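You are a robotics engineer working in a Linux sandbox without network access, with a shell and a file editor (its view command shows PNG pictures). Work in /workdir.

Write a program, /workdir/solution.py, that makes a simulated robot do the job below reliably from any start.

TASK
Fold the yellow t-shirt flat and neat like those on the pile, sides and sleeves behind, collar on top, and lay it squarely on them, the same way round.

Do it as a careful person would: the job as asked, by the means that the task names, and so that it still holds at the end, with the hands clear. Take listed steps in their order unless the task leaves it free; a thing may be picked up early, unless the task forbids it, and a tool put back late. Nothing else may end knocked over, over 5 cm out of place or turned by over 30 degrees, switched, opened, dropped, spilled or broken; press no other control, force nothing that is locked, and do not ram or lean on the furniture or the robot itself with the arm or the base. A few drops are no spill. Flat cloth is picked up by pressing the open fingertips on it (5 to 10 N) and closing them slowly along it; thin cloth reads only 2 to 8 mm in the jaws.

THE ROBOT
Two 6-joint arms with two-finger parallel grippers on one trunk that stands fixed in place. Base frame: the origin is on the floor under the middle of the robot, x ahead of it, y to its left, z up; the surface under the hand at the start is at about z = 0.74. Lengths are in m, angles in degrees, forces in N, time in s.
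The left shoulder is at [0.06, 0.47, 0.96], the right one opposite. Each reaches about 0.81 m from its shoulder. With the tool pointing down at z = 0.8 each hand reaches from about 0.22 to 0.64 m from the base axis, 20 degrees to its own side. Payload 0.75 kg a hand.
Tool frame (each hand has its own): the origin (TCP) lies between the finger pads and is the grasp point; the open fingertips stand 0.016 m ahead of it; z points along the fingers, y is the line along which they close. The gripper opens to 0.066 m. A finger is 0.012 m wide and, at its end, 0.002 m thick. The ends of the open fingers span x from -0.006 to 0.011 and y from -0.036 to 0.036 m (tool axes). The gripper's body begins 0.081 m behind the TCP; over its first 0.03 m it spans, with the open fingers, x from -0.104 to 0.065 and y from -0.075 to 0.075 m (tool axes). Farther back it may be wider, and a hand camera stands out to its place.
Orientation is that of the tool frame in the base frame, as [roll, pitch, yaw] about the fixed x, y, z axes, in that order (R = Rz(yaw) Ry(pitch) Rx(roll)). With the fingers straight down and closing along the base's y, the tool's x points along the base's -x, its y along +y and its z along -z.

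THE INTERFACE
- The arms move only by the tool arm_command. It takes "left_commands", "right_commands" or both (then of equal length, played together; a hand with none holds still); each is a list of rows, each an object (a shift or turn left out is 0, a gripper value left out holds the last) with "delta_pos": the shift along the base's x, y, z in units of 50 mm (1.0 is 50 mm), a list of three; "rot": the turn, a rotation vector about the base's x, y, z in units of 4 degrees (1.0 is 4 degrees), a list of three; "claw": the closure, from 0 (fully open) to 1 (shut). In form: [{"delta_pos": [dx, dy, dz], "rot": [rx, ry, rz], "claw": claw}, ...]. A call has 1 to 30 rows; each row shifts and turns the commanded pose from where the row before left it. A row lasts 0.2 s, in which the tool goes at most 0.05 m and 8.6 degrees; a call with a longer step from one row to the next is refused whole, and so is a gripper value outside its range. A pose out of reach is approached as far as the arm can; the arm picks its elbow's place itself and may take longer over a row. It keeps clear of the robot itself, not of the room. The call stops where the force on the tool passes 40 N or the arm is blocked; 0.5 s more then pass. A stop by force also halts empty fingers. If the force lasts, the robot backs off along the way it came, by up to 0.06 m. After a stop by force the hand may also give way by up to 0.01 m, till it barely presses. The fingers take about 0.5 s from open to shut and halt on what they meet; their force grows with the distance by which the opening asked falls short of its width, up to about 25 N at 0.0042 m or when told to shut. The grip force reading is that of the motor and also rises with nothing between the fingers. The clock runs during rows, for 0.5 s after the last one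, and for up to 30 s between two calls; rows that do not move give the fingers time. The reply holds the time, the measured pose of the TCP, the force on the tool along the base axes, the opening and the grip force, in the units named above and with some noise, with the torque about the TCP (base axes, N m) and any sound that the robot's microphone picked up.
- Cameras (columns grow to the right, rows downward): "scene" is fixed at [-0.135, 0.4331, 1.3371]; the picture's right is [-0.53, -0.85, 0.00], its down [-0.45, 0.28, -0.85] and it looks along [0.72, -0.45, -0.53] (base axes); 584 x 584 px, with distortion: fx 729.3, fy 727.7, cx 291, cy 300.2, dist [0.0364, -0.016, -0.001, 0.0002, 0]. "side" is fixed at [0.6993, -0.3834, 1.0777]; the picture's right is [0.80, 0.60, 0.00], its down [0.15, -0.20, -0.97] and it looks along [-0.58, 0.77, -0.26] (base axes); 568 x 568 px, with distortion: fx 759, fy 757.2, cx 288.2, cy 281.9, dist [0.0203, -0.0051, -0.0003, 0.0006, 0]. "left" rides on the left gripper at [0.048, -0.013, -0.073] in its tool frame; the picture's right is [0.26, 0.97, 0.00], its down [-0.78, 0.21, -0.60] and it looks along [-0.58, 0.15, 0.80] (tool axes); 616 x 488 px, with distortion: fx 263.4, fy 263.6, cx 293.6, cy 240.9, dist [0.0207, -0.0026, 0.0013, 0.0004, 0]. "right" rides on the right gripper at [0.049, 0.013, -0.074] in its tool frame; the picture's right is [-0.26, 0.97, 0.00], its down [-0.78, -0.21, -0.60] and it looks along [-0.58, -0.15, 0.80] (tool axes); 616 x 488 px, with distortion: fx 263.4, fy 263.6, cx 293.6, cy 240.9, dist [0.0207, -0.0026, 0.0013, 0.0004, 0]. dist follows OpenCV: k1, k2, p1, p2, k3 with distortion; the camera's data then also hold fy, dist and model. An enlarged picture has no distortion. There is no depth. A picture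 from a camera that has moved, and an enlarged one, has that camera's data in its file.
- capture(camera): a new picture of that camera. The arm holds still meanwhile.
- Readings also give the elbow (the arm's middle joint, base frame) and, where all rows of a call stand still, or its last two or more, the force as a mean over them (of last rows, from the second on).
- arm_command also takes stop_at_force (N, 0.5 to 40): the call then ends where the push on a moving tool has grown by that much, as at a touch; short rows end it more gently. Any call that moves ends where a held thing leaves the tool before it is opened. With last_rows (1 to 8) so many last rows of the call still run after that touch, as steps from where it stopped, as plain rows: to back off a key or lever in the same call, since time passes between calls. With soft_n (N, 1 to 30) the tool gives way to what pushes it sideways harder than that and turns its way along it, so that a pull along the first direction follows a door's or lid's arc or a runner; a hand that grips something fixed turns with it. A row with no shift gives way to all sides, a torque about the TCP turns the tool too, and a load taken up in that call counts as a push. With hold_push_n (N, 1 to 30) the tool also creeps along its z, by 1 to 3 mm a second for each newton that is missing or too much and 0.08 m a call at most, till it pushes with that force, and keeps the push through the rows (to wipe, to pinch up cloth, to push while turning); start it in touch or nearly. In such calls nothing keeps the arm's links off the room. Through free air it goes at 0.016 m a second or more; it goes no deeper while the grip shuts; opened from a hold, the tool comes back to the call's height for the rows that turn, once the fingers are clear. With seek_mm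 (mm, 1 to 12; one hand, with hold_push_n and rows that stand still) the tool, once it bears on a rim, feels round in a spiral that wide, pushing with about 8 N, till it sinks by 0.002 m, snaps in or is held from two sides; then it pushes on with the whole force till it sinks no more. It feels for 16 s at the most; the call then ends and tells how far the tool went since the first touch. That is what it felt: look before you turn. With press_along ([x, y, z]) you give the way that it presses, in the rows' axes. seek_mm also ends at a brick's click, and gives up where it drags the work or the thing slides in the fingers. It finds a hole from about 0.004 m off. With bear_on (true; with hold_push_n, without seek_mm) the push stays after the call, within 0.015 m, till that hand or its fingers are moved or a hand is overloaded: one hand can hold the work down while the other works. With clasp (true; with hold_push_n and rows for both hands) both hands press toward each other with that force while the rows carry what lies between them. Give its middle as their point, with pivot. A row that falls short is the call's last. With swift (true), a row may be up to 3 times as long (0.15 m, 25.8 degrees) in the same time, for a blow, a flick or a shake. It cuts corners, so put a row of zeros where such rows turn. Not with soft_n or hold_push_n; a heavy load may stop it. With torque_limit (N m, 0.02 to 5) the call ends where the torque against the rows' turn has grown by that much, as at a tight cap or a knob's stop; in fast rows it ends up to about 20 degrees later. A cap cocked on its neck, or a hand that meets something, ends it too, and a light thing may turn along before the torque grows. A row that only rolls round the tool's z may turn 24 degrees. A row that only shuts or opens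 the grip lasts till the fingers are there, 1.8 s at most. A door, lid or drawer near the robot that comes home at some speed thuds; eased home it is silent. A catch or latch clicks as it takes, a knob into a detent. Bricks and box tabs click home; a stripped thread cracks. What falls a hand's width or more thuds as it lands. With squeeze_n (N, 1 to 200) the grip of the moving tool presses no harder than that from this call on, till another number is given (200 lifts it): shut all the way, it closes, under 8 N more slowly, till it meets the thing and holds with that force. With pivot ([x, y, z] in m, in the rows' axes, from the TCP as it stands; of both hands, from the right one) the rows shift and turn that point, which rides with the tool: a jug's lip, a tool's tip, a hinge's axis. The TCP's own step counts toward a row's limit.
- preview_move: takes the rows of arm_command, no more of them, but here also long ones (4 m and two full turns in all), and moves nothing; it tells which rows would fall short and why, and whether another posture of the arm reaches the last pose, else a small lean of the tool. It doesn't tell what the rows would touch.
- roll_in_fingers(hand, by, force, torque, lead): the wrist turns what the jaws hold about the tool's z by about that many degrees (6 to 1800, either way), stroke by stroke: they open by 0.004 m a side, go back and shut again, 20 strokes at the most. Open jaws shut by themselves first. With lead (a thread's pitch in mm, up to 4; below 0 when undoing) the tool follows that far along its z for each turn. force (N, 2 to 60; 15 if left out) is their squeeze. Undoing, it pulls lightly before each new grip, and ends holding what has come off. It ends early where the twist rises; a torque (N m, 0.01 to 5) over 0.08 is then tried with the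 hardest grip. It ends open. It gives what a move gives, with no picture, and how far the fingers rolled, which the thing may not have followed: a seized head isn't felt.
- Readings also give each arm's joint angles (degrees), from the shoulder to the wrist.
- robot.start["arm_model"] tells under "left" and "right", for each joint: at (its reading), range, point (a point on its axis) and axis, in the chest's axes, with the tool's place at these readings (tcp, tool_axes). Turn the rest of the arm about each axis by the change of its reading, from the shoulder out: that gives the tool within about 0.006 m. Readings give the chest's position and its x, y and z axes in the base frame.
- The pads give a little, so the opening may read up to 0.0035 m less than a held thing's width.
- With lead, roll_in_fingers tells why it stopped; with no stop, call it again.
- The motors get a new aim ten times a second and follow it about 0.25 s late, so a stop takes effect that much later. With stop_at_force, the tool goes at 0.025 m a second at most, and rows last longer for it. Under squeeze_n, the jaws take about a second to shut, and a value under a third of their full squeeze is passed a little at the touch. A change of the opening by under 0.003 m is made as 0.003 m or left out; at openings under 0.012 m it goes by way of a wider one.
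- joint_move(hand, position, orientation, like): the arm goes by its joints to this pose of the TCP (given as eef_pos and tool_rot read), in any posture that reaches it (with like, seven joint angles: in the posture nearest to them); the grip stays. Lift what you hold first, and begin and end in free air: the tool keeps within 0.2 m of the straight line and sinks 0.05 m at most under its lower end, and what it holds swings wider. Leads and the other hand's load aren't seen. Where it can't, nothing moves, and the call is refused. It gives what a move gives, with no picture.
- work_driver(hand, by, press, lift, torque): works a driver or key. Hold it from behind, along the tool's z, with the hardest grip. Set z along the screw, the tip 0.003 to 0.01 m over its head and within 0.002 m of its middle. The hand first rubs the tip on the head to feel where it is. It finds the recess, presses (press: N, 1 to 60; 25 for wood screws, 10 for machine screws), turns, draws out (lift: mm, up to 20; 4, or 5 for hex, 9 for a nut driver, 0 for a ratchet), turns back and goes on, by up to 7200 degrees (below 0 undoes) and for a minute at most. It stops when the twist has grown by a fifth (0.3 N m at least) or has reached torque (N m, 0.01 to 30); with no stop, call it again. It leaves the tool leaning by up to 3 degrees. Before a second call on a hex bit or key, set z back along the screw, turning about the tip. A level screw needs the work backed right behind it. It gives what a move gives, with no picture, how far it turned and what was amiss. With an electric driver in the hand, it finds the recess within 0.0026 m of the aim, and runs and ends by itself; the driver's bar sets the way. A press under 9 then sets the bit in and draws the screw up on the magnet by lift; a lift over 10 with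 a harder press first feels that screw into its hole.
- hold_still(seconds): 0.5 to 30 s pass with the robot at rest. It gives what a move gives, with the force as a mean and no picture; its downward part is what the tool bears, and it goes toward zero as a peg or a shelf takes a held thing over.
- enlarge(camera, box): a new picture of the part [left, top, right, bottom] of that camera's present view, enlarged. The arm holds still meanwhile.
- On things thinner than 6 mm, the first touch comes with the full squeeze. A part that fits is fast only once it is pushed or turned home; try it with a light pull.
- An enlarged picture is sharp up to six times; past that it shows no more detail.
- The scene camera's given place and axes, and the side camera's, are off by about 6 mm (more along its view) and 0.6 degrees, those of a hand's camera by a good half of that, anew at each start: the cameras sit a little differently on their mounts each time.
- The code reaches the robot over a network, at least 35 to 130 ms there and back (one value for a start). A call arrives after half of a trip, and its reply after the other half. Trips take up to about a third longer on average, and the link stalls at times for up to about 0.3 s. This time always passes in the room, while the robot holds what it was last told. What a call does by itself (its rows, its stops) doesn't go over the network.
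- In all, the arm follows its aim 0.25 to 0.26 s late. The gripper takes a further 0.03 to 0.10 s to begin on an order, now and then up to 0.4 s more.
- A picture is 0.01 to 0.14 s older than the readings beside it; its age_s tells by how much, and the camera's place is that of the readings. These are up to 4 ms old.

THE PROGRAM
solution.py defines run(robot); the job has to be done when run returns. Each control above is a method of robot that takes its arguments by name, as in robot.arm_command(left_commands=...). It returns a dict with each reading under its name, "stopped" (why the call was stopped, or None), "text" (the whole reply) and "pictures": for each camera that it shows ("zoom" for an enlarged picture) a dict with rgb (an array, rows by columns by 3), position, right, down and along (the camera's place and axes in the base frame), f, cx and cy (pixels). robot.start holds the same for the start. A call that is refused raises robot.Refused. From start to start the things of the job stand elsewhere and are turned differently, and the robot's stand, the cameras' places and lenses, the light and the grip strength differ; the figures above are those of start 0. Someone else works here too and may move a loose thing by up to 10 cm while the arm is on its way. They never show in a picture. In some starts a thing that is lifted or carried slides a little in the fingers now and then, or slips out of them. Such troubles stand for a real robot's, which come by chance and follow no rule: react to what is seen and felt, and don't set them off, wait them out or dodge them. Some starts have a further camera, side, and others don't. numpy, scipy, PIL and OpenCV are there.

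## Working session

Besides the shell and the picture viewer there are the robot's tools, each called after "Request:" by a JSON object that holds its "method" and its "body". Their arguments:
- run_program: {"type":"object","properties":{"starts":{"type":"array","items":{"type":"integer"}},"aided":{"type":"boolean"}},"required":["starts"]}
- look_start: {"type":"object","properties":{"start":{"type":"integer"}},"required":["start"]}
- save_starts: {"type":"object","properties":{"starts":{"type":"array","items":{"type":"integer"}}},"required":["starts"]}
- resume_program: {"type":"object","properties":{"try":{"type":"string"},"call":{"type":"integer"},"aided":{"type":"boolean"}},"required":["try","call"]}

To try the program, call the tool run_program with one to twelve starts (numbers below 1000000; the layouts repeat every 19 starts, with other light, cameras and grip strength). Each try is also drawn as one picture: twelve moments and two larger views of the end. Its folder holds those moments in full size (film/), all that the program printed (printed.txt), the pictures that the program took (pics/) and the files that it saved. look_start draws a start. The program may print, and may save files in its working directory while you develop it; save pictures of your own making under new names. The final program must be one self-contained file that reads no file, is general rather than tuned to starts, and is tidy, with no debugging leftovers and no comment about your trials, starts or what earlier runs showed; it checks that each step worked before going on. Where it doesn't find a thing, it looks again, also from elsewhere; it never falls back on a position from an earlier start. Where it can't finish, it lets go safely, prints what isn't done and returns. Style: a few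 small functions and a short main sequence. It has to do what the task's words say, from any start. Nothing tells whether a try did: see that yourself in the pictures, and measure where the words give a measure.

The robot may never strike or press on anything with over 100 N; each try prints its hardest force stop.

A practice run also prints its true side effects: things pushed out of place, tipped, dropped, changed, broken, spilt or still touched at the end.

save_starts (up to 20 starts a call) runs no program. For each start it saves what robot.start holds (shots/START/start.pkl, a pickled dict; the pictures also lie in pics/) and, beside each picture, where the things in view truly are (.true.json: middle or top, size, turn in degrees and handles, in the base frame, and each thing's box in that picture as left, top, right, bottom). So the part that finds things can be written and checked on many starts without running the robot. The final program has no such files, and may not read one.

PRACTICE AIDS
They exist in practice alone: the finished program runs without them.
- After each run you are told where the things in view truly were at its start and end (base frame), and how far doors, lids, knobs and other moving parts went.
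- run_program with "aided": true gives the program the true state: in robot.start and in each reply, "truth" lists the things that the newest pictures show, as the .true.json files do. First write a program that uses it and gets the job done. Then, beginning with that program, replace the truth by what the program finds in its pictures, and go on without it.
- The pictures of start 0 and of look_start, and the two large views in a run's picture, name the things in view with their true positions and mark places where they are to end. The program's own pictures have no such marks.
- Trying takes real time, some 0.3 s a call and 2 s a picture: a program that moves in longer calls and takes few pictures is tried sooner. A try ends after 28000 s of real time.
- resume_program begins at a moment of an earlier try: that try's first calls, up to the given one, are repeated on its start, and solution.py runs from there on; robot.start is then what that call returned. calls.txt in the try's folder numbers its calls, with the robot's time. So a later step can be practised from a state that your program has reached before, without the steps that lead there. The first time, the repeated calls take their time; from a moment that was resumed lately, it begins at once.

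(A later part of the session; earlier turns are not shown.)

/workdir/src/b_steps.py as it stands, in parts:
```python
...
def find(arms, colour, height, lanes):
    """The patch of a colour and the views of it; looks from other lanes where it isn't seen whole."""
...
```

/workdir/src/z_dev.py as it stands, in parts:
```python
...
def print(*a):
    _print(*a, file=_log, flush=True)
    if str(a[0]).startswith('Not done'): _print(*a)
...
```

View /workdir/pics/m.png

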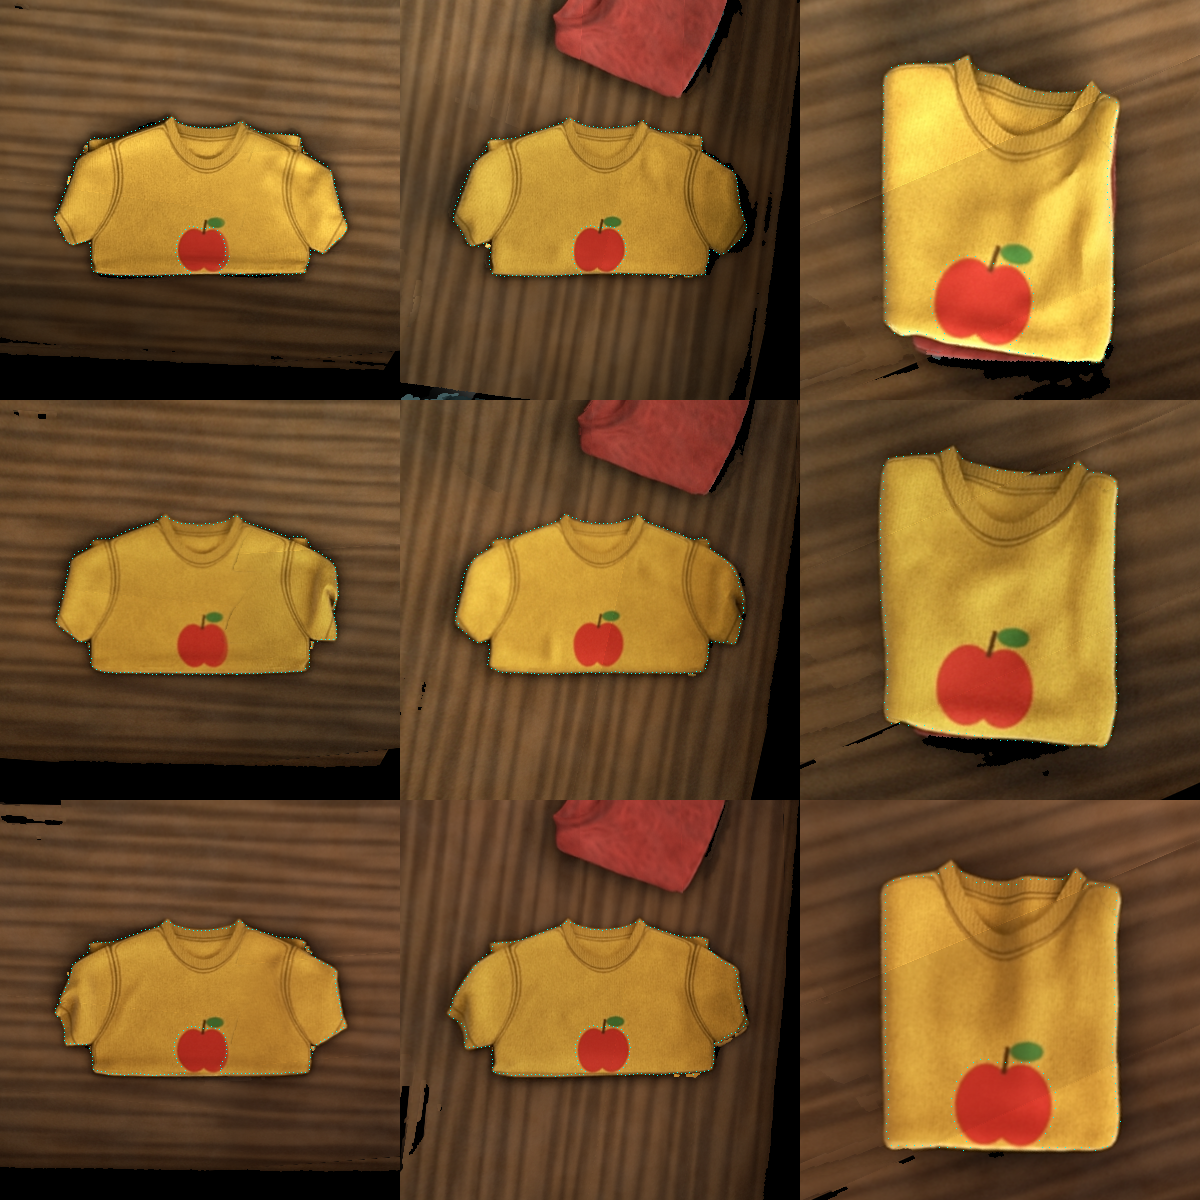

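```bash
cd /workdir; cat > dev/shear.py <<'E'
import sys,glob,re,numpy as np
def loc(p,h,q): c,s=np.cos(np.radians(h)),np.sin(np.radians(h)); d=np.subtract(q[:2],p[:2]); return np.array([c*d[0]+s*d[1],-s*d[0]+c*d[1]])
R=[]
for r in [r for a in sys.argv[1:] for r in sorted(glob.glob('/workdir/runs/'+a+'_*'),key=lambda p:int(p.split('start')[1]))]:
    try: T=open(r+'/log.txt').read()
    except: continue
    if ' on pile' not in T: continue
    a,b=T.split(' on pile',1); P=re.search(r'PILE (.*)',b); F=re.findall(r'FULL (.*)',b)
    if not (F and P): continue
    P=eval(P[1]); 
    if not P or not eval(F[-1]): continue
    t=eval(F[-1])[0]; C=np.array([loc(P[0][0],P[0][1],c) for c in t['corners']]); C=1000*np.array([C[np.argmax(C@d)] for d in ((1,1),(1,-1),(-1,1),(-1,-1))])
    shear=(C[0,0]-C[1,0]+C[2,0]-C[3,0])/2; rot=((C[0,1]+C[1,1])-(C[2,1]+C[3,1]))/2
    pin=re.findall(r' pinch: widths=(\S+) miss=(\S+)',a)[-1]; w=1000*np.array(eval(pin[0])); m=1000*np.array(eval(pin[1]))
    hw=1000*np.array(eval(re.search(r'hang2: widths=(\S+)',a)[1]))
    half=re.findall(r' half: shirt=\((.*)\) fold=(\S+)',a)[-1]; hd=float(half[0].split()[2])
    neck=1000*loc(P[0][0],P[0][1],t['neck'])[1]-(C[0,1]+C[1,1])/2
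    s=int(r.split('start')[1]); mv=[loc((0,0),hd,x) for x in m]
    R.append([s%19,s,int(r.split('/')[-1][:3]),shear,rot,shear+rot*190/215,neck,*w,*hw,*mv[0],*mv[1],hd,1000*float(half[1])])
R=np.array(sorted(R)); np.set_printoptions(precision=1,suppress=True,linewidth=200,threshold=99999)
print('lay start run shear rot true_shear neck wL wR hL hR mLu mLv mRu mRv hd fold'); print(R)
np.set_printoptions(precision=2); print(np.corrcoef(R.T)[5]); print(np.corrcoef(R.T)[6]); print(R.mean(0)); print(R.std(0))
E
python dev/shear.py 042 043 044 046 047 048 049
```

```text
lay start run shear rot true_shear neck wL wR hL hR mLu mLv mRu mRv hd fold
[[  0.   76.   43.   16.4  -9.3   8.2  -7.8   4.1   6.8   3.7   6.5   1.9   2.3  -5.1   2.8 -80.9 218.4]
 [  0.  114.   44.    4.2  -2.8   1.8  -8.6   4.9   6.5   3.2   6.2   1.    0.6  -7.1   3.1 -80.9 216.7]
 [  0.  114.   49.   10.5  -1.5   9.1  -8.8   4.4   6.8   4.    6.1   1.6   2.9  -7.5   3.3 -83.7 213.9]
 [  0.  133.   46.   -2.5  -1.3  -3.7  -8.4   6.6   6.2   6.2   5.    2.7   4.1  -7.7   3.9 -79.3 216.8]
 [  1.   58.   42.  -10.   14.    2.3 -11.7   6.8   6.5   6.2   6.1   3.2   3.2  -6.3   5.3 -83.  205.8]
 [  1.  115.   44.  -10.1  13.6   1.9  -6.8   5.3   5.5   4.6   4.6   1.5   5.5  -5.6   1.8 -88.5 219.2]
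 [  2.   59.   42.   -4.8  20.7  13.5  -3.7   8.2   6.5   7.4   6.1   3.3   2.9  -7.1   3.4 -82.6 212.2]
 [  2.   59.   43.   11.7   5.9  16.9   1.8   7.6   4.7   6.7   4.4   2.8   2.6  -3.6   4.6 -82.8 207.4]
 [  2.   97.   43.    4.1   7.   10.3  -7.1   6.4   6.4   6.2   5.9   0.6   4.6  -4.2   2.5 -87.3 218.2]
 [  2.  116.   44.    3.1   7.7   9.9   0.4   6.4   6.4   4.5   6.1   2.3   4.7  -3.6   4.1 -81.4 206.1]
 [  2.  116.   49.   10.5   6.   15.8   2.5   4.2   6.7   3.8   6.1   3.1   3.4  -6.7   1.5 -84.5 205.4]
 [  3.   60.   42.   -5.1  12.8   6.3 -14.1   6.1   7.    4.7   6.5   1.4   2.1  -6.9   4.5 -78.9 212.1]
 [  3.  117.   44.   10.7  -8.7   3.   -7.8   6.4   6.    5.1   5.8  -1.    1.9  -6.6   1.9 -78.4 210.8]
 [  3.  117.   49.   25.5  -6.2  20.  -10.4   5.    6.2   4.4   5.1   1.4   1.2  -6.    2.9 -82.7 209.8]
 [  4.   61.   42.   12.    0.5  12.5  -6.4   6.6   6.3   4.9   5.3   1.9   3.7  -6.8   1.7 -82.1 207.4]
 [  4.   99.   43.    5.3   4.8   9.5  -3.9   6.4   7.    4.9   6.4   3.8   4.6  -6.9   1.9 -82.8 210.6]
 [  4.  118.   44.   -0.3   9.2   7.9  -4.    6.2   7.    5.9   6.4   1.9   1.7  -6.2   2.1 -81.7 211.6]
 [  4.  118.   49.   -0.6  13.1  11.  -10.9   7.5   4.6   6.7   4.3   3.1   4.5  -7.9   3.6 -83.2 208.9]
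 [  5.   62.   42.  -14.6  17.2   0.6  -3.    6.1   6.3   5.7   5.3   3.2   4.9  -5.    1.4 -79.4 204.9]
 [  5.   62.   43.    4.    7.1  10.3   2.5   6.1   6.1   4.6   5.    3.7   2.9  -6.8   2.6 -81.1 206.1]
 [  5.  119.   44.    6.   13.   17.5 -10.5   4.8   6.9   4.2   6.6   2.1   1.6  -4.7   2.7 -82.8 210.5]
 [  5.  119.   49.   -4.5  11.5   5.7  -6.3   6.9   6.6   5.1   6.3   0.5   1.8  -5.7   5.9 -85.1 210.3]
 [  6.   63.   42.   -5.4  10.7   4.1 -15.9   6.7   5.9   6.2   5.6   4.2   4.   -6.3   3.  -79.4 211.4]
 [  6.  120.   44.   16.   -7.1   9.7  -0.7   5.2   7.    4.4   6.3  -0.2   0.8  -7.8   2.5 -79.6 209.9]
 [  6.  120.   49.   -0.2   0.   -0.2 -10.2   6.7   4.8   5.2   4.4   0.6   0.9  -7.4   3.2 -85.3 215.7]
 [  7.   64.   42.   -9.6   3.5  -6.5  -9.7   6.3   6.5   5.3   6.    2.6   3.8  -6.5   2.3 -84.8 214.3]
 [  7.  121.   44.    5.9   4.5   9.9 -22.1   7.    6.4   6.4   6.    2.6   3.2  -5.3   1.5 -84.4 224.4]
 [  8.   84.   43.    9.5  -7.4   3.   -7.5   7.    6.6   6.4   6.1   3.5   2.8  -7.8   4.5 -80.7 217. ]
 [  8.  122.   46.    4.5  -2.4   2.4   0.2   7.1   7.    6.5   6.    4.    4.1  -7.3   2.  -79.7 213.5]
 [  8.  122.   49.    4.1  -7.9  -2.9  -5.3   6.5   6.5   6.    5.1   1.5   4.8  -6.2   1.4 -83.1 215.5]
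 [  9.   85.   43.    5.1   1.7   6.6  -8.9   6.1   6.5   4.5   6.1   2.6   4.4  -6.7   2.5 -80.8 209.8]
 [  9.  123.   46.   -5.1  10.9   4.5 -11.7   7.6   4.7   6.5   4.3   2.9   3.   -5.8   1.7 -81.1 218.9]
 [ 10.   67.   42.    1.6   9.1   9.6 -11.2   7.7   8.3   7.    7.5   0.8   1.2  -6.7   3.5 -79.8 223. ]
 [ 10.  105.   43.    6.4  13.6  18.4 -12.9   7.    6.6   6.6   6.2   5.3   4.7  -5.5   2.9 -81.1 219.2]
 [ 10.  124.   46.    0.8   9.9   9.5 -26.3   5.2   7.4   4.8   6.7   1.    3.6  -5.2   5.9 -77.5 220.3]
 [ 10.  124.   49.   -6.7  12.3   4.2 -14.7   6.3   6.3   5.2   5.2   1.6   1.6  -6.4  -0.1 -82.3 216.9]
 [ 11.   87.   43.   11.1  -4.    7.5   1.2   5.1   6.2   4.6   6.    2.9   3.4  -5.4   5.3 -80.7 209.2]
 [ 11.  125.   46.   -3.7   1.1  -2.7   8.6   4.1   4.4   3.5   4.1   0.1   3.4  -7.7   2.7 -81.9 208.5]
 [ 12.   88.   43.    8.1  -2.3   6.1 -10.4   5.9   6.2   4.7   5.    3.9   3.6  -5.8   4.4 -81.2 218. ]
 [ 12.  126.   46.    6.8  -1.3   5.7 -12.8   6.5   6.5   6.1   5.3   2.2   2.   -5.4   5.  -80.7 216.8]
 [ 13.   70.   42.   -2.7   5.8   2.5 -14.5   7.    7.4   6.2   6.6   1.8   1.8  -5.4   5.8 -80.3 209.4]
 [ 13.  127.   46.    1.1   8.3   8.4  -7.7   4.6   6.7   4.1   6.1   0.3   1.   -5.8   4.5 -80.3 216. ]
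 [ 14.   90.   43.    8.6  -6.3   3.    2.8   4.9   6.2   4.3   5.1   2.2   1.7  -6.1   4.6 -82.1 210.2]
 [ 14.  128.   46.    1.4   5.    5.9  -4.7   5.1   6.5   4.2   5.4   3.    3.3  -5.6   3.1 -81.1 209.7]
 [ 15.   72.   42.   -5.9   6.9   0.2 -11.5   3.9   6.2   3.5   5.3   0.7   0.8  -4.7   5.2 -82.6 219.6]
 [ 15.  110.   44.   -4.4  16.8  10.5 -10.5   6.8   6.5   5.2   4.9   1.5   3.2  -6.3   4.2 -82.1 216.9]
 [ 15.  110.   49.   21.8  -0.1  21.7 -19.1   4.8   6.5   4.3   6.    1.3   0.5  -5.9   5.  -82.6 211.5]
 [ 15.  129.   46.    2.3   6.    7.6 -11.    6.8   6.8   6.    6.2   2.9   4.6  -6.    3.9 -77.6 211.4]
 [ 16.   92.   43.   10.  -12.1  -0.7   3.2   7.    6.6   6.6   6.2   1.6   4.3  -5.7   0.9 -85.  225. ]
 [ 16.  111.   44.   10.8 -13.9  -1.5  -5.8   5.7   7.4   5.3   6.6   2.9   3.5  -6.2   4.5 -76.2 213.6]
 [ 16.  111.   49.   16.3 -19.4  -0.8   0.5   6.6   6.    5.2   5.6   0.8   2.3  -5.3   3.7 -81.1 217.7]
 [ 16.  130.   46.   15.9  -4.4  12.  -13.3   4.6   6.7   4.1   6.4   2.9   4.4  -3.8   2.7 -75.2 223.7]
 [ 16.  130.   49.   11.3 -12.6   0.2  -8.5   6.1   6.4   5.5   6.1   3.8   3.6  -4.4   2.5 -80.3 218. ]
 [ 17.   74.   42.   -7.5  15.8   6.5  -3.    6.5   6.5   6.3   6.1  -0.2   1.3  -6.1   1.7 -85.8 217.4]
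 [ 17.  112.   44.   -2.3  16.4  12.2  -7.2   5.9   5.9   4.8   5.2   3.3   3.3  -5.7   5.7 -82.4 206.4]
 [ 17.  112.   49.  -12.6  23.5   8.1  -3.7   7.    6.3   6.3   5.2   2.4   5.   -8.    3.6 -85.3 215. ]
 [ 17.  131.   46.   -2.4  12.8   9.    4.1   7.3   6.2   6.2   5.7   2.3   3.3  -5.8   2.2 -83.4 211.4]
 [ 18.   75.   42.   -9.5  21.3   9.4 -13.5   4.8   6.5   4.3   5.3   3.6   4.7  -5.1   2.2 -81.8 209.9]
 [ 18.  113.   44.    5.2  -4.6   1.2 -11.1   6.3   5.3   5.9   4.9   1.5   2.   -8.6   3.  -82.2 218.2]
 [ 18.  132.   46.   -2.1  14.1  10.3   3.6   3.9   5.3   3.7   5.1   2.4   3.3  -6.7   2.6 -80.3 210.6]]
[-0.1   0.01  0.06  0.37  0.34  1.   -0.13 -0.09  0.11 -0.08  0.15  0.16 -0.1   0.22  0.08 -0.05 -0.22]
[ 0.01 -0.   -0.    0.06 -0.15 -0.13  1.   -0.07 -0.25 -0.1  -0.21 -0.03  0.12 -0.12 -0.21 -0.18 -0.39]
[  8.88 102.3   44.8    2.94   4.31   6.75  -7.23   6.04   6.34   5.24   5.7    2.15   3.01  -6.1    3.22 -81.75 213.62]
[ 5.78 24.33  2.48  8.56  9.58  5.98  6.64  1.06  0.7   1.03  0.71  1.25  1.3   1.09  1.37  2.44  5.02]
```

```bash
cd /workdir; grep -n "again" runs/04[3-9]_*/log.txt | cut -c1-200; sed -n '/on pile/,$p' runs/049_start114/log.txt | grep -vE "TRUE|FULL" | cut -c1-220 | head -50; cat dev/ride.py; python dev/ride.py 043 044 046 049 | grep -E " L |left| 1 " | head -80
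```

```text
runs/043_start90/log.txt:67:#181 t208 again: stopped in row 3 (left hand): the force on the tool passed its limit at 40 N (the readings are from after the stop); the commanded pose is now the measured
runs/044_start120/log.txt:65:#165 t196 again: stopped in row 1 (left hand): the force on the tool passed its limit at 40 N (the readings are from after the stop); the commanded pose is now the measure
runs/045_start0/log.txt:7:#24 t30 again: the cloth slipped from the fingers:
runs/045_start0/log.txt:11:#40 t46 again: the yellow t-shirt doesn't lie open and flat:
runs/045_start0/log.txt:15:#53 t58 again: the yellow t-shirt doesn't lie open and flat:
runs/045_start0/log.txt:19:#66 t70 again: the yellow t-shirt doesn't lie open and flat:
runs/045_start1/log.txt:7:#25 t30 again: the cloth slipped from the fingers:
runs/045_start1/log.txt:11:#41 t46 again: the yellow t-shirt doesn't lie open and flat:
runs/045_start1/log.txt:15:#54 t58 again: the yellow t-shirt doesn't lie open and flat:
runs/045_start1/log.txt:19:#67 t70 again: the yellow t-shirt doesn't lie open and flat:
runs/045_start2/log.txt:42:#130 t136 again: the cloth slipped from the fingers:
runs/045_start2/log.txt:46:#146 t153 again: the yellow t-shirt has been moved:
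runs/045_start2/log.txt:67:#180 t190 again: stopped in row 1 (right hand): the arm was blocked (hand on the other arm); the commanded pose is now the measured one:
runs/045_start2/log.txt:74:#190 t197 again: the yellow t-shirt doesn't lie flat and folded in half:
runs/045_start3/log.txt:41:#124 t138 again: the cloth slipped from the fingers:
runs/045_start3/log.txt:44:#137 t149 again: the yellow t-shirt doesn't lie flat and folded in half:
runs/045_start3/log.txt:47:#147 t158 again: the yellow t-shirt doesn't lie flat and folded in half:
runs/045_start3/log.txt:50:#157 t166 again: the yellow t-shirt doesn't lie flat and folded in half:
runs/045_start4/log.txt:8:#26 t28 again: the cloth slipped from the fingers:
runs/045_start4/log.txt:12:#42 t42 again: the yellow t-shirt doesn't lie open and flat:
runs/045_start4/log.txt:16:#55 t54 again: the yellow t-shirt doesn't lie open and flat:
runs/045_start4/log.txt:20:#68 t65 again: the yellow t-shirt doesn't lie open and flat:
runs/045_start5/log.txt:40:#123 t147 again: the cloth slipped from the fingers:
runs/045_start5/log.txt:43:#136 t162 again: the yellow t-shirt doesn't lie flat and folded in half:
runs/045_start5/log.txt:46:#146 t170 again: the yellow t-shirt doesn't lie flat and folded in half:
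runs/045_start5/log.txt:49:#156 t179 again: the yellow t-shirt doesn't lie flat and folded in half:
runs/046_start130/log.txt:52:#140 t170 again: the yellow t-shirt doesn't lie squarely on the pile:
runs/049_start114/log.txt:63:#168 t199 again: stopped in row 3 (left hand): the force on the tool passed its limit at 40 N (the readings are from after the stop); the commanded pose is now the measure
#131 t154 on pile: widths=[0.0036,0.0049] lean=[[33.2468,-6.6924],[-6.0,15.0]]
#140 t164 result: shirt=(0.415 -0.110 -22.8) length=0.2319 width=0.1875
   PILE [([0.411, -0.119], -20.0), ([0.415, -0.125], -21.0)]
#140 t164 offset: at=[0.0058,0.0081] turn=-2.9895 corners=[[0.0004,-0.0151],[-0.0094,0.0133],[0.0023,-0.003],[0.012,0.0012]]
#147 t176 result: shirt=(0.413 -0.113 -21.4) length=0.2334 width=0.1898
   PILE [([0.411, -0.119], -20.0), ([0.415, -0.125], -21.0)]
#147 t176 offset: at=[0.0047,0.0052] turn=-1.6107 corners=[[0.0002,-0.0081],[-0.0052,0.0088],[0.0041,-0.0015],[0.0095,0.0022]]
#153 t180 result: shirt=(0.413 -0.113 -21.2) length=0.2343 width=0.1898
   PILE [([0.411, -0.119], -20.0), ([0.415, -0.125], -21.0)]
#153 t180 plan: cost=11.8611 arcs=[[-0.0,-1.0,0.108,30.935],[-0.0,-1.0,0.1499,-2.1232],[1.0,0.0,0.0856,-9.1454]]
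#154 t183 push: hand=1.0 ahead=[-0.0,-1.0] far=0.108 aside=0.0 turn=30.935 goal=(0.399 -0.224 11.3)
#161 t192 z0: z=0.0037
#163 t194 z: z=0.0102 lag=0.0039 f=[-6.0,6.0,1.0]
#164 t195 z: z=0.0116 lag=0.0031 f=[5.0,-0.0,7.0]
#165 t196 z: z=0.016 lag=-0.0009 f=[-4.0,12.0,9.0]
   NOTE stopped in row 3 (left hand): the force on the tool passed its limit at 40 N #168 [[0.356, -0.092, 0.758]]
#168 t199 again: stopped in row 3 (left hand): the force on the tool passed its limit at 40 N (the readings are from after the stop); the commanded pose is now the measured one:
#175 t208 result: shirt=(0.413 -0.175 4.9) length=0.2336 width=0.1905
   PILE [([0.413, -0.182], 7.0), ([0.424, -0.178], 5.0)]
#175 t208 plan: cost=7.9582 arcs=[[-0.0,-1.0,0.1856,-0.498],[1.0,0.0,0.0812,-8.1532]]
#175 t208 push: hand=-1.0 ahead=[-0.0,-1.0] far=0.1856 aside=0.0 turn=-0.498 goal=(0.429 -0.365 6.0)
#181 t216 z0: z=0.002
#183 t218 z: z=0.0026 lag=0.0128 f=[5.0,13.0,2.0]
#184 t219 z: z=0.0042 lag=0.0156 f=[5.0,8.0,-3.0]
#185 t220 z: z=0.0083 lag=0.0145 f=[5.0,7.0,-3.0]
#186 t222 z: z=0.0109 lag=0.0124 f=[5.0,5.0,-3.0]
#187 t223 z: z=0.0139 lag=0.01 f=[4.0,5.0,-2.0]
#188 t224 pushed: miss=[-0.003,0.0047,0.0163] lean=14.0
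#195 t232 result: shirt=(0.434 -0.352 2.0) length=0.2317 width=0.1905
   PILE [([0.433, -0.359], 4.0), ([0.444, -0.353], 3.0)]
#195 t232 plan: cost=4.4807 arcs=[[1.0,0.0,0.0816,-7.1284]]
#195 t232 push: hand=-1.0 ahead=[1.0,0.0] far=0.0816 aside=0.0 turn=-7.1284 goal=(0.511 -0.357 -3.6)
#204 t242 z0: z=0.0007
#206 t244 z: z=0.0043 lag=0.0039 f=[-2.0,-1.0,3.0]
#207 t245 z: z=0.0051 lag=0.0051 f=[-4.0,-1.0,2.0]
#208 t247 z: z=0.0067 lag=0.0048 f=[-4.0,-2.0,2.0]
#209 t247 pushed: miss=[-0.0041,0.0005,0.0058] lean=14.0
#216 t254 result: shirt=(0.509 -0.350 -2.3) length=0.23 width=0.1883
   PILE [([0.509, -0.357], 0.0), ([0.511, -0.356], -1.0)]
wall 1464
import sys,glob,re,numpy as np
def loc(p,h,q): c,s=np.cos(np.radians(h)),np.sin(np.radians(h)); d=np.subtract(q[:2],p[:2]); return np.array([c*d[0]+s*d[1],-s*d[0]+c*d[1]])
for r in [r for a in sys.argv[1:] for r in sorted(glob.glob('/workdir/runs/'+a+'_*'),key=lambda p:int(p.split('start')[1]))]:
    T=open(r+'/log.txt').read()
    M=re.findall(r' result: .*\n   TRUE (\S+) gap \S+ sl (\S+) neck (\S+) top (\S+)\n   PILE (.*)',T); o=[]
    for m in (M[1],M[-1]):
        P=eval(m[4]); o.append(np.array([loc(*P[0],q) for q in eval(m[0])+eval(m[1])+[eval(m[2])]]))
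    P0=[eval(p) for p in re.findall(r'PILE (.*)',T)]; P0=[p for p in P0 if len(p)==2][0]
    t=lambda P:'%3.0f %3.0f %2.0f'%(*(1000*loc(*P[0],P[1][0])),P[1][1]-P[0][1]) if len(P)==2 else '?'
    print(r.split('start')[1],'shift on red',np.round(1000*(o[1]-o[0]).mean(0)),'top',M[1][3],M[-1][3],'teal at first',t(P0),'end',t(P),'home miss %.0f mm %.0f deg'%(1000*np.linalg.norm(np.subtract(P[0][0],P0[0][0])),P[0][1]-P0[0][1]))
76 shift on red [ 1. -2.] top 0.812 0.812 teal at first  -2   1 -3 end   4   4 -1 home miss 4 mm 5 deg
85 shift on red [-0.  0.] top 0.81 0.814 teal at first   1   7 -2 end   3   9 -1 home miss 2 mm 2 deg
99 shift on red [-0. -4.] top 0.809 0.81 teal at first  -4   1 -3 end   4  -1  0 home miss 22 mm -2 deg
105 shift on red [-1. -1.] top 0.81 0.81 teal at first   1   5 -3 end   0   1  0 home miss 10 mm -4 deg
111 shift on red [-1. -0.] top 0.812 0.814 teal at first   1   9 -2 end   2   9 -1 home miss 13 mm -3 deg
112 shift on red [ 1. -1.] top 0.816 0.815 teal at first   1   9 -3 end   1   5  0 home miss 13 mm -1 deg
114 shift on red [-0. -0.] top 0.814 0.814 teal at first  -2   1 -3 end   3   0  0 home miss 11 mm 1 deg
116 shift on red [-0. -6.] top 0.814 0.813 teal at first   2   7 -2 end   1   1  0 home miss 24 mm -6 deg
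117 shift on red [ 1. -1.] top 0.813 0.812 teal at first  -3   3 -2 end   1  -1  0 home miss 3 mm 1 deg
118 shift on red [-1. -8.] top 0.814 0.813 teal at first  -4   1 -3 end   5   3 -3 home miss 16 mm -2 deg
119 shift on red [ 1. -8.] top 0.813 0.812 teal at first   1   9 -3 end   2   7 -2 home miss 14 mm 5 deg
120 shift on red [ 1. -3.] top 0.816 0.816 teal at first  -2   4 -3 end   6   1  0 home miss 9 mm 0 deg
121 shift on red [-0. -2.] top 0.811 0.813 teal at first   0   5 -3 end   1   2 -1 home miss 6 mm -3 deg
124 shift on red [-1. -3.] top 0.808 0.81 teal at first   1   5 -3 end   0   3  0 home miss 16 mm -4 deg
127 shift on red [ 0. -3.] top 0.812 0.813 teal at first  -2  -1 -3 end   2  -5  0 home miss 4 mm 1 deg
128 shift on red [ 0. -1.] top 0.812 0.813 teal at first  -5   7 -3 end   7  -5  1 home miss 4 mm 4 deg
129 shift on red [-1. -2.] top 0.812 0.812 teal at first  -2  -2 -2 end   1  -1  1 home miss 18 mm 2 deg
131 shift on red [ 0. -3.] top 0.814 0.814 teal at first   1   9 -3 end   1   5  0 home miss 9 mm -3 deg
132 shift on red [ 1. -1.] top 0.815 0.815 teal at first  -5   7 -3 end  -1  -4  1 home miss 13 mm 0 deg
133 shift on red [-0. -2.] top 0.808 0.809 teal at first  -2   1 -3 end   2   2 -1 home miss 7 mm 3 deg
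111 shift on red [ 0. -0.] top 0.812 0.811 teal at first   1   9 -2 end   3  14 -2 home miss 20 mm -4 deg
112 shift on red [ 0. -3.] top 0.809 0.81 teal at first   1   9 -3 end   1   5  1 home miss 12 mm -2 deg
114 shift on red [ 1. -2.] top 0.812 0.813 teal at first  -2   1 -3 end   2   1 -1 home miss 12 mm 2 deg
118 shift on red [-0. -5.] top 0.81 0.81 teal at first  -4   1 -3 end   4  -2  0 home miss 9 mm -2 deg
119 shift on red [-1. -3.] top 0.81 0.809 teal at first   1   9 -3 end   1   7 -1 home miss 9 mm 1 deg
124 shift on red [-0. -1.] top 0.811 0.812 teal at first   1   5 -3 end  -1  -1 -1 home miss 13 mm -5 deg
130 shift on red [-1. -2.] top 0.808 0.809 teal at first   2  10 -2 end   1  15 -4 home miss 20 mm -2 deg
```

```bash
cd /workdir; python - <<'E'
import glob,re,numpy as np
rows=[]
for a in ('041','042','043','044','046','049'):
  for r in sorted(glob.glob('runs/'+a+'_*')):
    T=open(r+'/log.txt').read(); after=False
    for m in re.finditer(r' push: hand=(\S+) ahead=(\S+) far=(\S+) aside=\S+ turn=(\S+) goal=\((.*?)\)\n(.*?)(?: pushed: (.*?)\n| again: )',T,re.S):
        if m[1]!='1.0': continue
        z=[float(x) for x in re.findall(r' z: z=(\S+)',m[6])]; f=[eval(x) for x in re.findall(r' f=(\S+)',m[6])]; z0=re.findall(r'z0: z=(\S+)',m[6])
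        print(r[5:], 'back' if m.start()>T.find('on pile') else 'out ',m[2],m[3][:5],m[4][:5],m[5],'z0',z0[0][:6] if z0 else '',np.round(1000*np.array(z)).astype(int),'F',np.round([np.linalg.norm(x) for x in f]).astype(int),m[7] or 'STOP')
E
```

```text
042_start58 back [-0.0,-1.0] 0.134 38.42 0.413 -0.253 17.6 z0 0.0046 [ 9  4  5 22] F [ 8  8  4 13] miss=[0.0018,0.0031,0.0129] lean=37.9947
042_start59 back [-0.0,-1.0] 0.090 4.499 0.361 -0.213 -13.7 z0 0.0166 [17] F [15] STOP
042_start59 back [-0.0,-1.0] 0.091 4.685 0.361 -0.213 -13.4 z0 0.0159 [16] F [9] STOP
042_start59 back [-0.0,-1.0] 0.085 4.107 0.361 -0.213 -13.2 z0 0.0156 [16] F [18] STOP
042_start59 back [-0.0,-1.0] 0.085 3.777 0.361 -0.213 -13.3 z0 0.0155 [] F [] STOP
042_start60 back [-0.0,-1.0] 0.128 36.83 0.402 -0.251 20.9 z0 0.0109 [13 13 13 12] F [ 7  1  9 11] miss=[-0.0017,0.0042,0.0112] lean=35.9997
042_start61 back [-0.0,-1.0] 0.093 24.92 0.395 -0.222 0.7 z0 0.0078 [16  8 16] F [9 4 5] miss=[0.0048,0.0065,0.0206] lean=27.908
042_start62 back [-0.0,-1.0] 0.130 37.44 0.422 -0.248 21.0 z0 0.006 [12 10 14 16] F [ 6  8 10 11] miss=[0.0036,0.0035,0.016] lean=37.0
042_start63 back [-0.0,-1.0] 0.138 39.53 0.401 -0.259 16.7 z0 0.0066 [13  7  8 22] F [7 8 2 9] miss=[-0.0061,0.0046,0.0102] lean=37.0
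042_start64 back [-0.0,-1.0] 0.079 9.324 0.360 -0.191 -8.6 z0 0.0031 [10  9  9] F [6 9 9] miss=[-0.001,0.0053,0.0099] lean=21.6477
042_start67 back [-0.0,-1.0] 0.087 7.548 0.350 -0.202 -13.1 z0 0.0043 [ 9 11 14] F [ 6 11 11] miss=[0.0065,0.0037,0.0143] lean=27.0
042_start70 back [-0.0,-1.0] 0.118 33.79 0.399 -0.244 17.8 z0 0.0055 [10 11  9] F [7 6 9] miss=[0.0049,0.0043,0.0159] lean=33.9926
042_start72 back [-0.0,-1.0] 0.126 35.01 0.412 -0.249 14.5 z0 0.0111 [13 12 16 14] F [ 7 13  7 10] miss=[-0.0023,0.0047,0.0128] lean=35.9859
042_start74 back [-0.0,-1.0] 0.123 35.50 0.431 -0.245 18.9 z0 0.0113 [14 11 15 16] F [ 7  4  7 11] miss=[0.002,0.0015,0.0177] lean=37.9942
042_start75 back [-0.0,-1.0] 0.134 38.57 0.411 -0.251 20.7 z0 0.0119 [13 12 12 15] F [ 6  4  6 10] miss=[0.0033,0.0038,0.0178] lean=37.0
043_start105 back [-0.0,-1.0] 0.076 7.403 0.350 -0.186 -13.1 z0 0.0063 [12 12 12] F [8 9 9] miss=[-0.0005,0.0045,0.0111] lean=21.7664
043_start59 back [-0.0,-1.0] 0.092 3.727 0.368 -0.212 -11.9 z0 0.0164 [22 24 28] F [ 7  9 14] miss=[0.0084,0.0061,0.0285] lean=37.0
043_start62 back [-0.0,-1.0] 0.131 37.63 0.421 -0.248 20.9 z0 0.0062 [14 11 15 18] F [ 7  7 13 14] miss=[-0.0049,0.0023,0.0028] lean=37.9988
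043_start76 back [-0.0,-1.0] 0.078 16.29 0.402 -0.196 -1.8 z0 0.0052 [11 11 10] F [ 9  9 12] miss=[0.0008,0.0043,0.0107] lean=23.8683
043_start84 back [-0.0,-1.0] 0.090 1.486 0.366 -0.206 -13.0 z0 0.0052 [11 11 10] F [5 9 9] miss=[-0.0007,0.0055,0.0107] lean=37.7496
043_start85 back [-0.0,-1.0] 0.085 24.44 0.386 -0.203 9.3 z0 0.001 [8 6 5] F [ 7  8 10] miss=[-0.0007,0.0025,0.0052] lean=19.9678
043_start87 back [-0.0,-1.0] 0.123 35.37 0.392 -0.232 23.7 z0 0.003 [9 9 7 8] F [ 6  5  7 10] miss=[-0.0037,0.0026,0.0082] lean=29.9995
043_start88 back [-0.0,-1.0] 0.067 4.502 0.399 -0.202 -8.6 z0 0.0094 [14 16] F [7 9] miss=[0.007,0.0079,0.0202] lean=37.7808
043_start90 back [-0.0,-1.0] 0.131 37.35 0.374 -0.253 15.5 z0 0.0058 [12 13 17] F [ 8 10 10] STOP
043_start92 back [-0.0,-1.0] 0.084 23.75 0.398 -0.206 7.2 z0 0.0081 [13 14 13] F [ 7  8 10] miss=[-0.0021,0.0044,0.0128] lean=22.9058
043_start97 back [-0.0,-1.0] 0.097 3.403 0.364 -0.212 -12.6 z0 0.0137 [20 21 25] F [ 7  8 12] miss=[0.0095,0.0065,0.0263] lean=37.0
043_start99 back [-0.0,-1.0] 0.099 27.13 0.441 -0.185 18.5 z0 0.0085 [14 14 13] F [7 7 9] miss=[-0.002,0.0032,0.0127] lean=22.9863
044_start110 back [-0.0,-1.0] 0.076 21.92 0.412 -0.193 3.2 z0 0.0058 [12 12 11] F [ 7  6 10] miss=[0.0007,0.0046,0.0109] lean=20.9126
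044_start111 back [-0.0,-1.0] 0.090 25.59 0.395 -0.210 8.3 z0 0.0077 [13 14 12] F [7 7 9] miss=[-0.0026,0.0025,0.0131] lean=22.9592
044_start112 back [-0.0,-1.0] 0.103 25.70 0.441 -0.184 14.6 z0 0.007 [12 13 13] F [ 7  7 10] miss=[-0.004,0.0028,0.011] lean=22.9681
044_start113 back [-0.0,-1.0] 0.102 29.20 0.412 -0.222 13.1 z0 0.0096 [15 15 14] F [7 8 9] miss=[-0.0044,0.0017,0.0139] lean=27.9784
044_start114 back [-0.0,-1.0] 0.116 33.50 0.404 -0.234 14.8 z0 0.0041 [10  6 11] F [8 6 9] miss=[-0.0034,0.0053,0.0103] lean=30.988
044_start115 back [-0.0,-1.0] 0.131 37.66 0.420 -0.250 17.6 z0 0.0055 [10  5  9 20] F [ 7  8  3 12] miss=[0.0006,0.0075,0.0105] lean=37.9933
044_start116 back [-0.0,-1.0] 0.089 1.572 0.361 -0.207 -13.7 z0 0.0125 [18 20 24] F [ 7  8 11] miss=[0.0085,0.0066,0.0247] lean=37.0
044_start117 back [-0.0,-1.0] 0.135 38.89 0.393 -0.258 23.2 z0 0.0099 [14 14 15 14] F [7 1 7 9] miss=[-0.004,0.0031,0.0114] lean=37.9994
044_start118 back [-0.0,-1.0] 0.138 39.34 0.450 -0.226 26.1 z0 0.0099 [15 13 16 21] F [ 5  2  7 13] miss=[0.0026,0.0027,0.0235] lean=36.0
044_start119 back [-0.0,-1.0] 0.130 37.46 0.420 -0.249 19.3 z0 0.0077 [14 12 14 17] F [7 7 8 9] miss=[0.0029,0.0022,0.0171] lean=37.0
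044_start120 back [-0.0,-1.0] 0.132 37.88 0.412 -0.251 20.2 z0 0.005 [12 12 15 19] F [ 7  9 12 16] STOP
044_start121 back [-0.0,-1.0] 0.070 8.894 0.361 -0.182 -7.7 z0 0.004 [10 10] F [8 9] miss=[0.0001,0.0035,0.0102] lean=17.8248
046_start122 back [-0.0,-1.0] 0.066 1.349 0.369 -0.184 -13.8 z0 0.0059 [13 12] F [7 8] miss=[-0.0007,0.0048,0.0117] lean=30.7287
046_start123 back [-0.0,-1.0] 0.093 26.71 0.382 -0.210 10.6 z0 0.0002 [7 6 5] F [6 7 9] miss=[-0.0022,0.0036,0.0049] lean=20.9757
046_start124 back [-0.0,-1.0] 0.064 6.277 0.354 -0.178 -14.4 z0 0.0035 [8 8] F [ 7 10] miss=[-0.0,0.0036,0.0084] lean=20.7443
046_start125 back [-0.0,-1.0] 0.115 32.98 0.393 -0.228 19.7 z0 0.003 [8 7 8] F [7 7 8] miss=[-0.0041,0.0027,0.0082] lean=27.9988
046_start126 back [-0.0,-1.0] 0.063 8.958 0.403 -0.199 -6.0 z0 0.0081 [15 14] F [9 9] miss=[0.0058,0.0052,0.0181] lean=30.816
046_start127 back [-0.0,-1.0] 0.119 34.17 0.389 -0.240 18.2 z0 0.0045 [10 10 10] F [7 6 8] miss=[0.0087,0.0035,0.016] lean=30.9977
046_start128 back [-0.0,-1.0] 0.121 34.83 0.374 -0.241 14.4 z0 0.004 [ 9  8 10  8] F [ 7  4  9 10] miss=[-0.0004,0.0048,0.0078] lean=28.0
046_start129 back [-0.0,-1.0] 0.106 29.11 0.415 -0.225 11.7 z0 0.0089 [14 13 14] F [6 3 8] miss=[-0.0016,0.0036,0.0129] lean=29.9717
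046_start130 back [-0.0,-1.0] 0.088 23.20 0.399 -0.209 6.8 z0 0.0085 [14 13 13] F [ 7  7 10] miss=[-0.0014,0.004,0.0139] lean=23.9465
046_start131 back [-0.0,-1.0] 0.108 26.66 0.443 -0.187 14.6 z0 0.0058 [10 11 13] F [ 8  9 10] miss=[0.0054,0.0053,0.015] lean=23.9691
046_start132 back [-0.0,-1.0] 0.104 29.94 0.399 -0.223 15.1 z0 0.0082 [15 13 14] F [7 7 9] miss=[-0.005,0.0039,0.0135] lean=26.9886
046_start133 back [-0.0,-1.0] 0.119 34.17 0.398 -0.237 13.3 z0 0.0036 [11 10 15] F [ 9  6 11] miss=[0.0083,0.0053,0.0191] lean=30.9855
049_start110 back [-0.0,-1.0] 0.108 31.19 0.415 -0.226 12.8 z0 0.0079 [16  9 17] F [7 5 7] miss=[0.0079,0.0033,0.0229] lean=29.9765
049_start111 back [-0.0,-1.0] 0.090 25.44 0.395 -0.212 8.2 z0 0.0077 [14 14 13] F [8 7 9] miss=[-0.0016,0.002,0.013] lean=22.959
049_start112 back [-0.0,-1.0] 0.103 23.88 0.440 -0.186 14.9 z0 0.0066 [11 12 11] F [7 8 9] miss=[-0.0021,0.0023,0.0109] lean=23.9696
049_start114 back [-0.0,-1.0] 0.108 30.93 0.399 -0.224 11.3 z0 0.0037 [10 12 16] F [ 9  9 16] STOP
049_start116 back [-0.0,-1.0] 0.091 6.450 0.351 -0.207 -12.2 z0 0.0106 [17 16 17] F [7 6 6] miss=[-0.0015,0.0018,0.017] lean=29.778
049_start117 back [-0.0,-1.0] 0.118 34.05 0.387 -0.241 18.3 z0 0.009 [13 13 12] F [6 7 9] miss=[-0.002,0.0016,0.014] lean=30.9981
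049_start118 back [-0.0,-1.0] 0.090 25.09 0.404 -0.218 1.2 z0 0.0087 [14  9 13] F [9 7 7] miss=[0.0051,0.0037,0.0214] lean=27.9058
049_start119 back [-0.0,-1.0] 0.100 28.08 0.410 -0.219 10.2 z0 0.0055 [12 11 16] F [ 9  2 12] miss=[0.0082,0.004,0.018] lean=26.967
049_start120 back [-0.0,-1.0] 0.106 30.55 0.404 -0.226 12.6 z0 0.0036 [10 11  9] F [7 4 9] miss=[-0.0013,0.0018,0.0087] lean=27.9792
049_start122 back [-0.0,-1.0] 0.065 1.445 0.372 -0.185 -12.9 z0 0.006 [13 12] F [7 7] miss=[0.0001,0.0037,0.0108] lean=30.7389
049_start124 back [-0.0,-1.0] 0.073 4.593 0.354 -0.186 -15.7 z0 0.0048 [11 12] F [6 9] miss=[0.0022,0.0052,0.0115] lean=26.7251
049_start130 back [-0.0,-1.0] 0.080 21.73 0.399 -0.199 5.5 z0 0.0084 [13 15 14] F [ 9  8 10] miss=[-0.0026,0.0045,0.0138] lean=20.9368
```

```bash
cd /workdir; cat dev/simplan.py; cat dev/allfake.sh; cat src/v1.py
```

```text
import runpy,os,sys,numpy as np,time
os.chdir('/tmp/fk'); g=runpy.run_path('/workdir/solution.py'); g=g['run'].__globals__; Frame=g['Frame']; g['note']=lambda *a,**k:0
H=[(.517,-.366,-2),(.488,-.464,-5),(.335,-.563,6),(.419,-.474,-18),(.516,-.344,27),(.525,-.506,9),(.459,-.489,-18),(.358,-.32,5),(.384,-.378,32),(.435,-.484,6),(.33,-.399,4),(.43,-.306,18),(.433,-.473,24),(.425,-.459,-9),(.423,-.443,-24),(.5,-.512,-7),(.445,-.492,11),(.502,-.394,14),(.563,-.354,-24)]
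rng=np.random.default_rng(1)
class A: 
    def move(s,*a,**k): pass
class P:
    colour='red'; home=None
    def measure(s): s.frame=s.true.shifted(*rng.normal(0,[0.003,0.003,0.8]))
def push(arms,p,hand,ahead,far,turn):
    p.home=p.home or p.frame; log.append('%s(%d,%d)%.2f/%.0f'%(hand[0].upper(),ahead.real,ahead.imag,far,np.degrees(turn)))
    if hand=='left': side=0.12*far+rng.normal(0,0.004); far+=rng.normal(-0.01,0.004); turn+=np.radians(rng.normal(-1.2,1))
    else: side=rng.normal(0,0.003); far+=rng.normal(0,0.005); turn+=np.radians(rng.normal(2.7 if ahead==1j else -1.3,1.3))
    d=(far+1j*side)*ahead*np.exp(0.5j*turn); p.true=p.true.shifted(d.real,d.imag,np.degrees(turn))
g['push']=push; g['withdraw']=lambda a:0; N=[]; t0=time.time()
for n in ([int(a) for a in sys.argv[2:]] or range(19)):
  for rep in range(int(sys.argv[1])):
    p=P(); p.true=Frame(H[n][:2],H[n][2]); log=[]
    try:
        g['fetch_pile'](A(),p); log.append('[%.3f %.3f %.0f]'%(*p.true.origin,p.true.heading)); p.colour='folded'; g['return_pile'](A(),p)
    except g['Failed'] as e: log.append('FAILED '+str(e))
    N.append(len(log)-1)
    if rep==0 or len(log)>7 or 'FAILED' in log[-1]: print(n,*log,'miss %.3f %.0f'%(np.linalg.norm(p.true.origin-H[n][:2]),p.true.heading-H[n][2]))
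print(np.bincount(N),np.mean(N),(time.time()-t0)/sum(N))
cd /workdir/dev; for n in ${@:-0 1 2 3 4 5 6 7 8 9 10 11 12 13 14 15 16 17 18}; do SING=1 python fake.py $n > /tmp/o.txt 2>&1; echo $n $(grep -c IK /tmp/o.txt) $(grep -c SING /tmp/o.txt) $(grep -E "EXC|home|Error" /tmp/o.txt) $(grep -E " push:| on pile" /tmp/fk/log.txt | sed -E 's/.*on pile.*/|/; s/.*hand=(-?1).0 ahead=\[(-?[01]).0,(-?[01]).0\] far=(....).*turn=(-?[0-9]+).*/h\1(\2,\3)\4\/\5/; s/h-1/R/; s/h1/L/; s/-0,/0,/; s/,-0/,0/'); done
def variants(n):
    return dict(force=8)
SNAP=()
```

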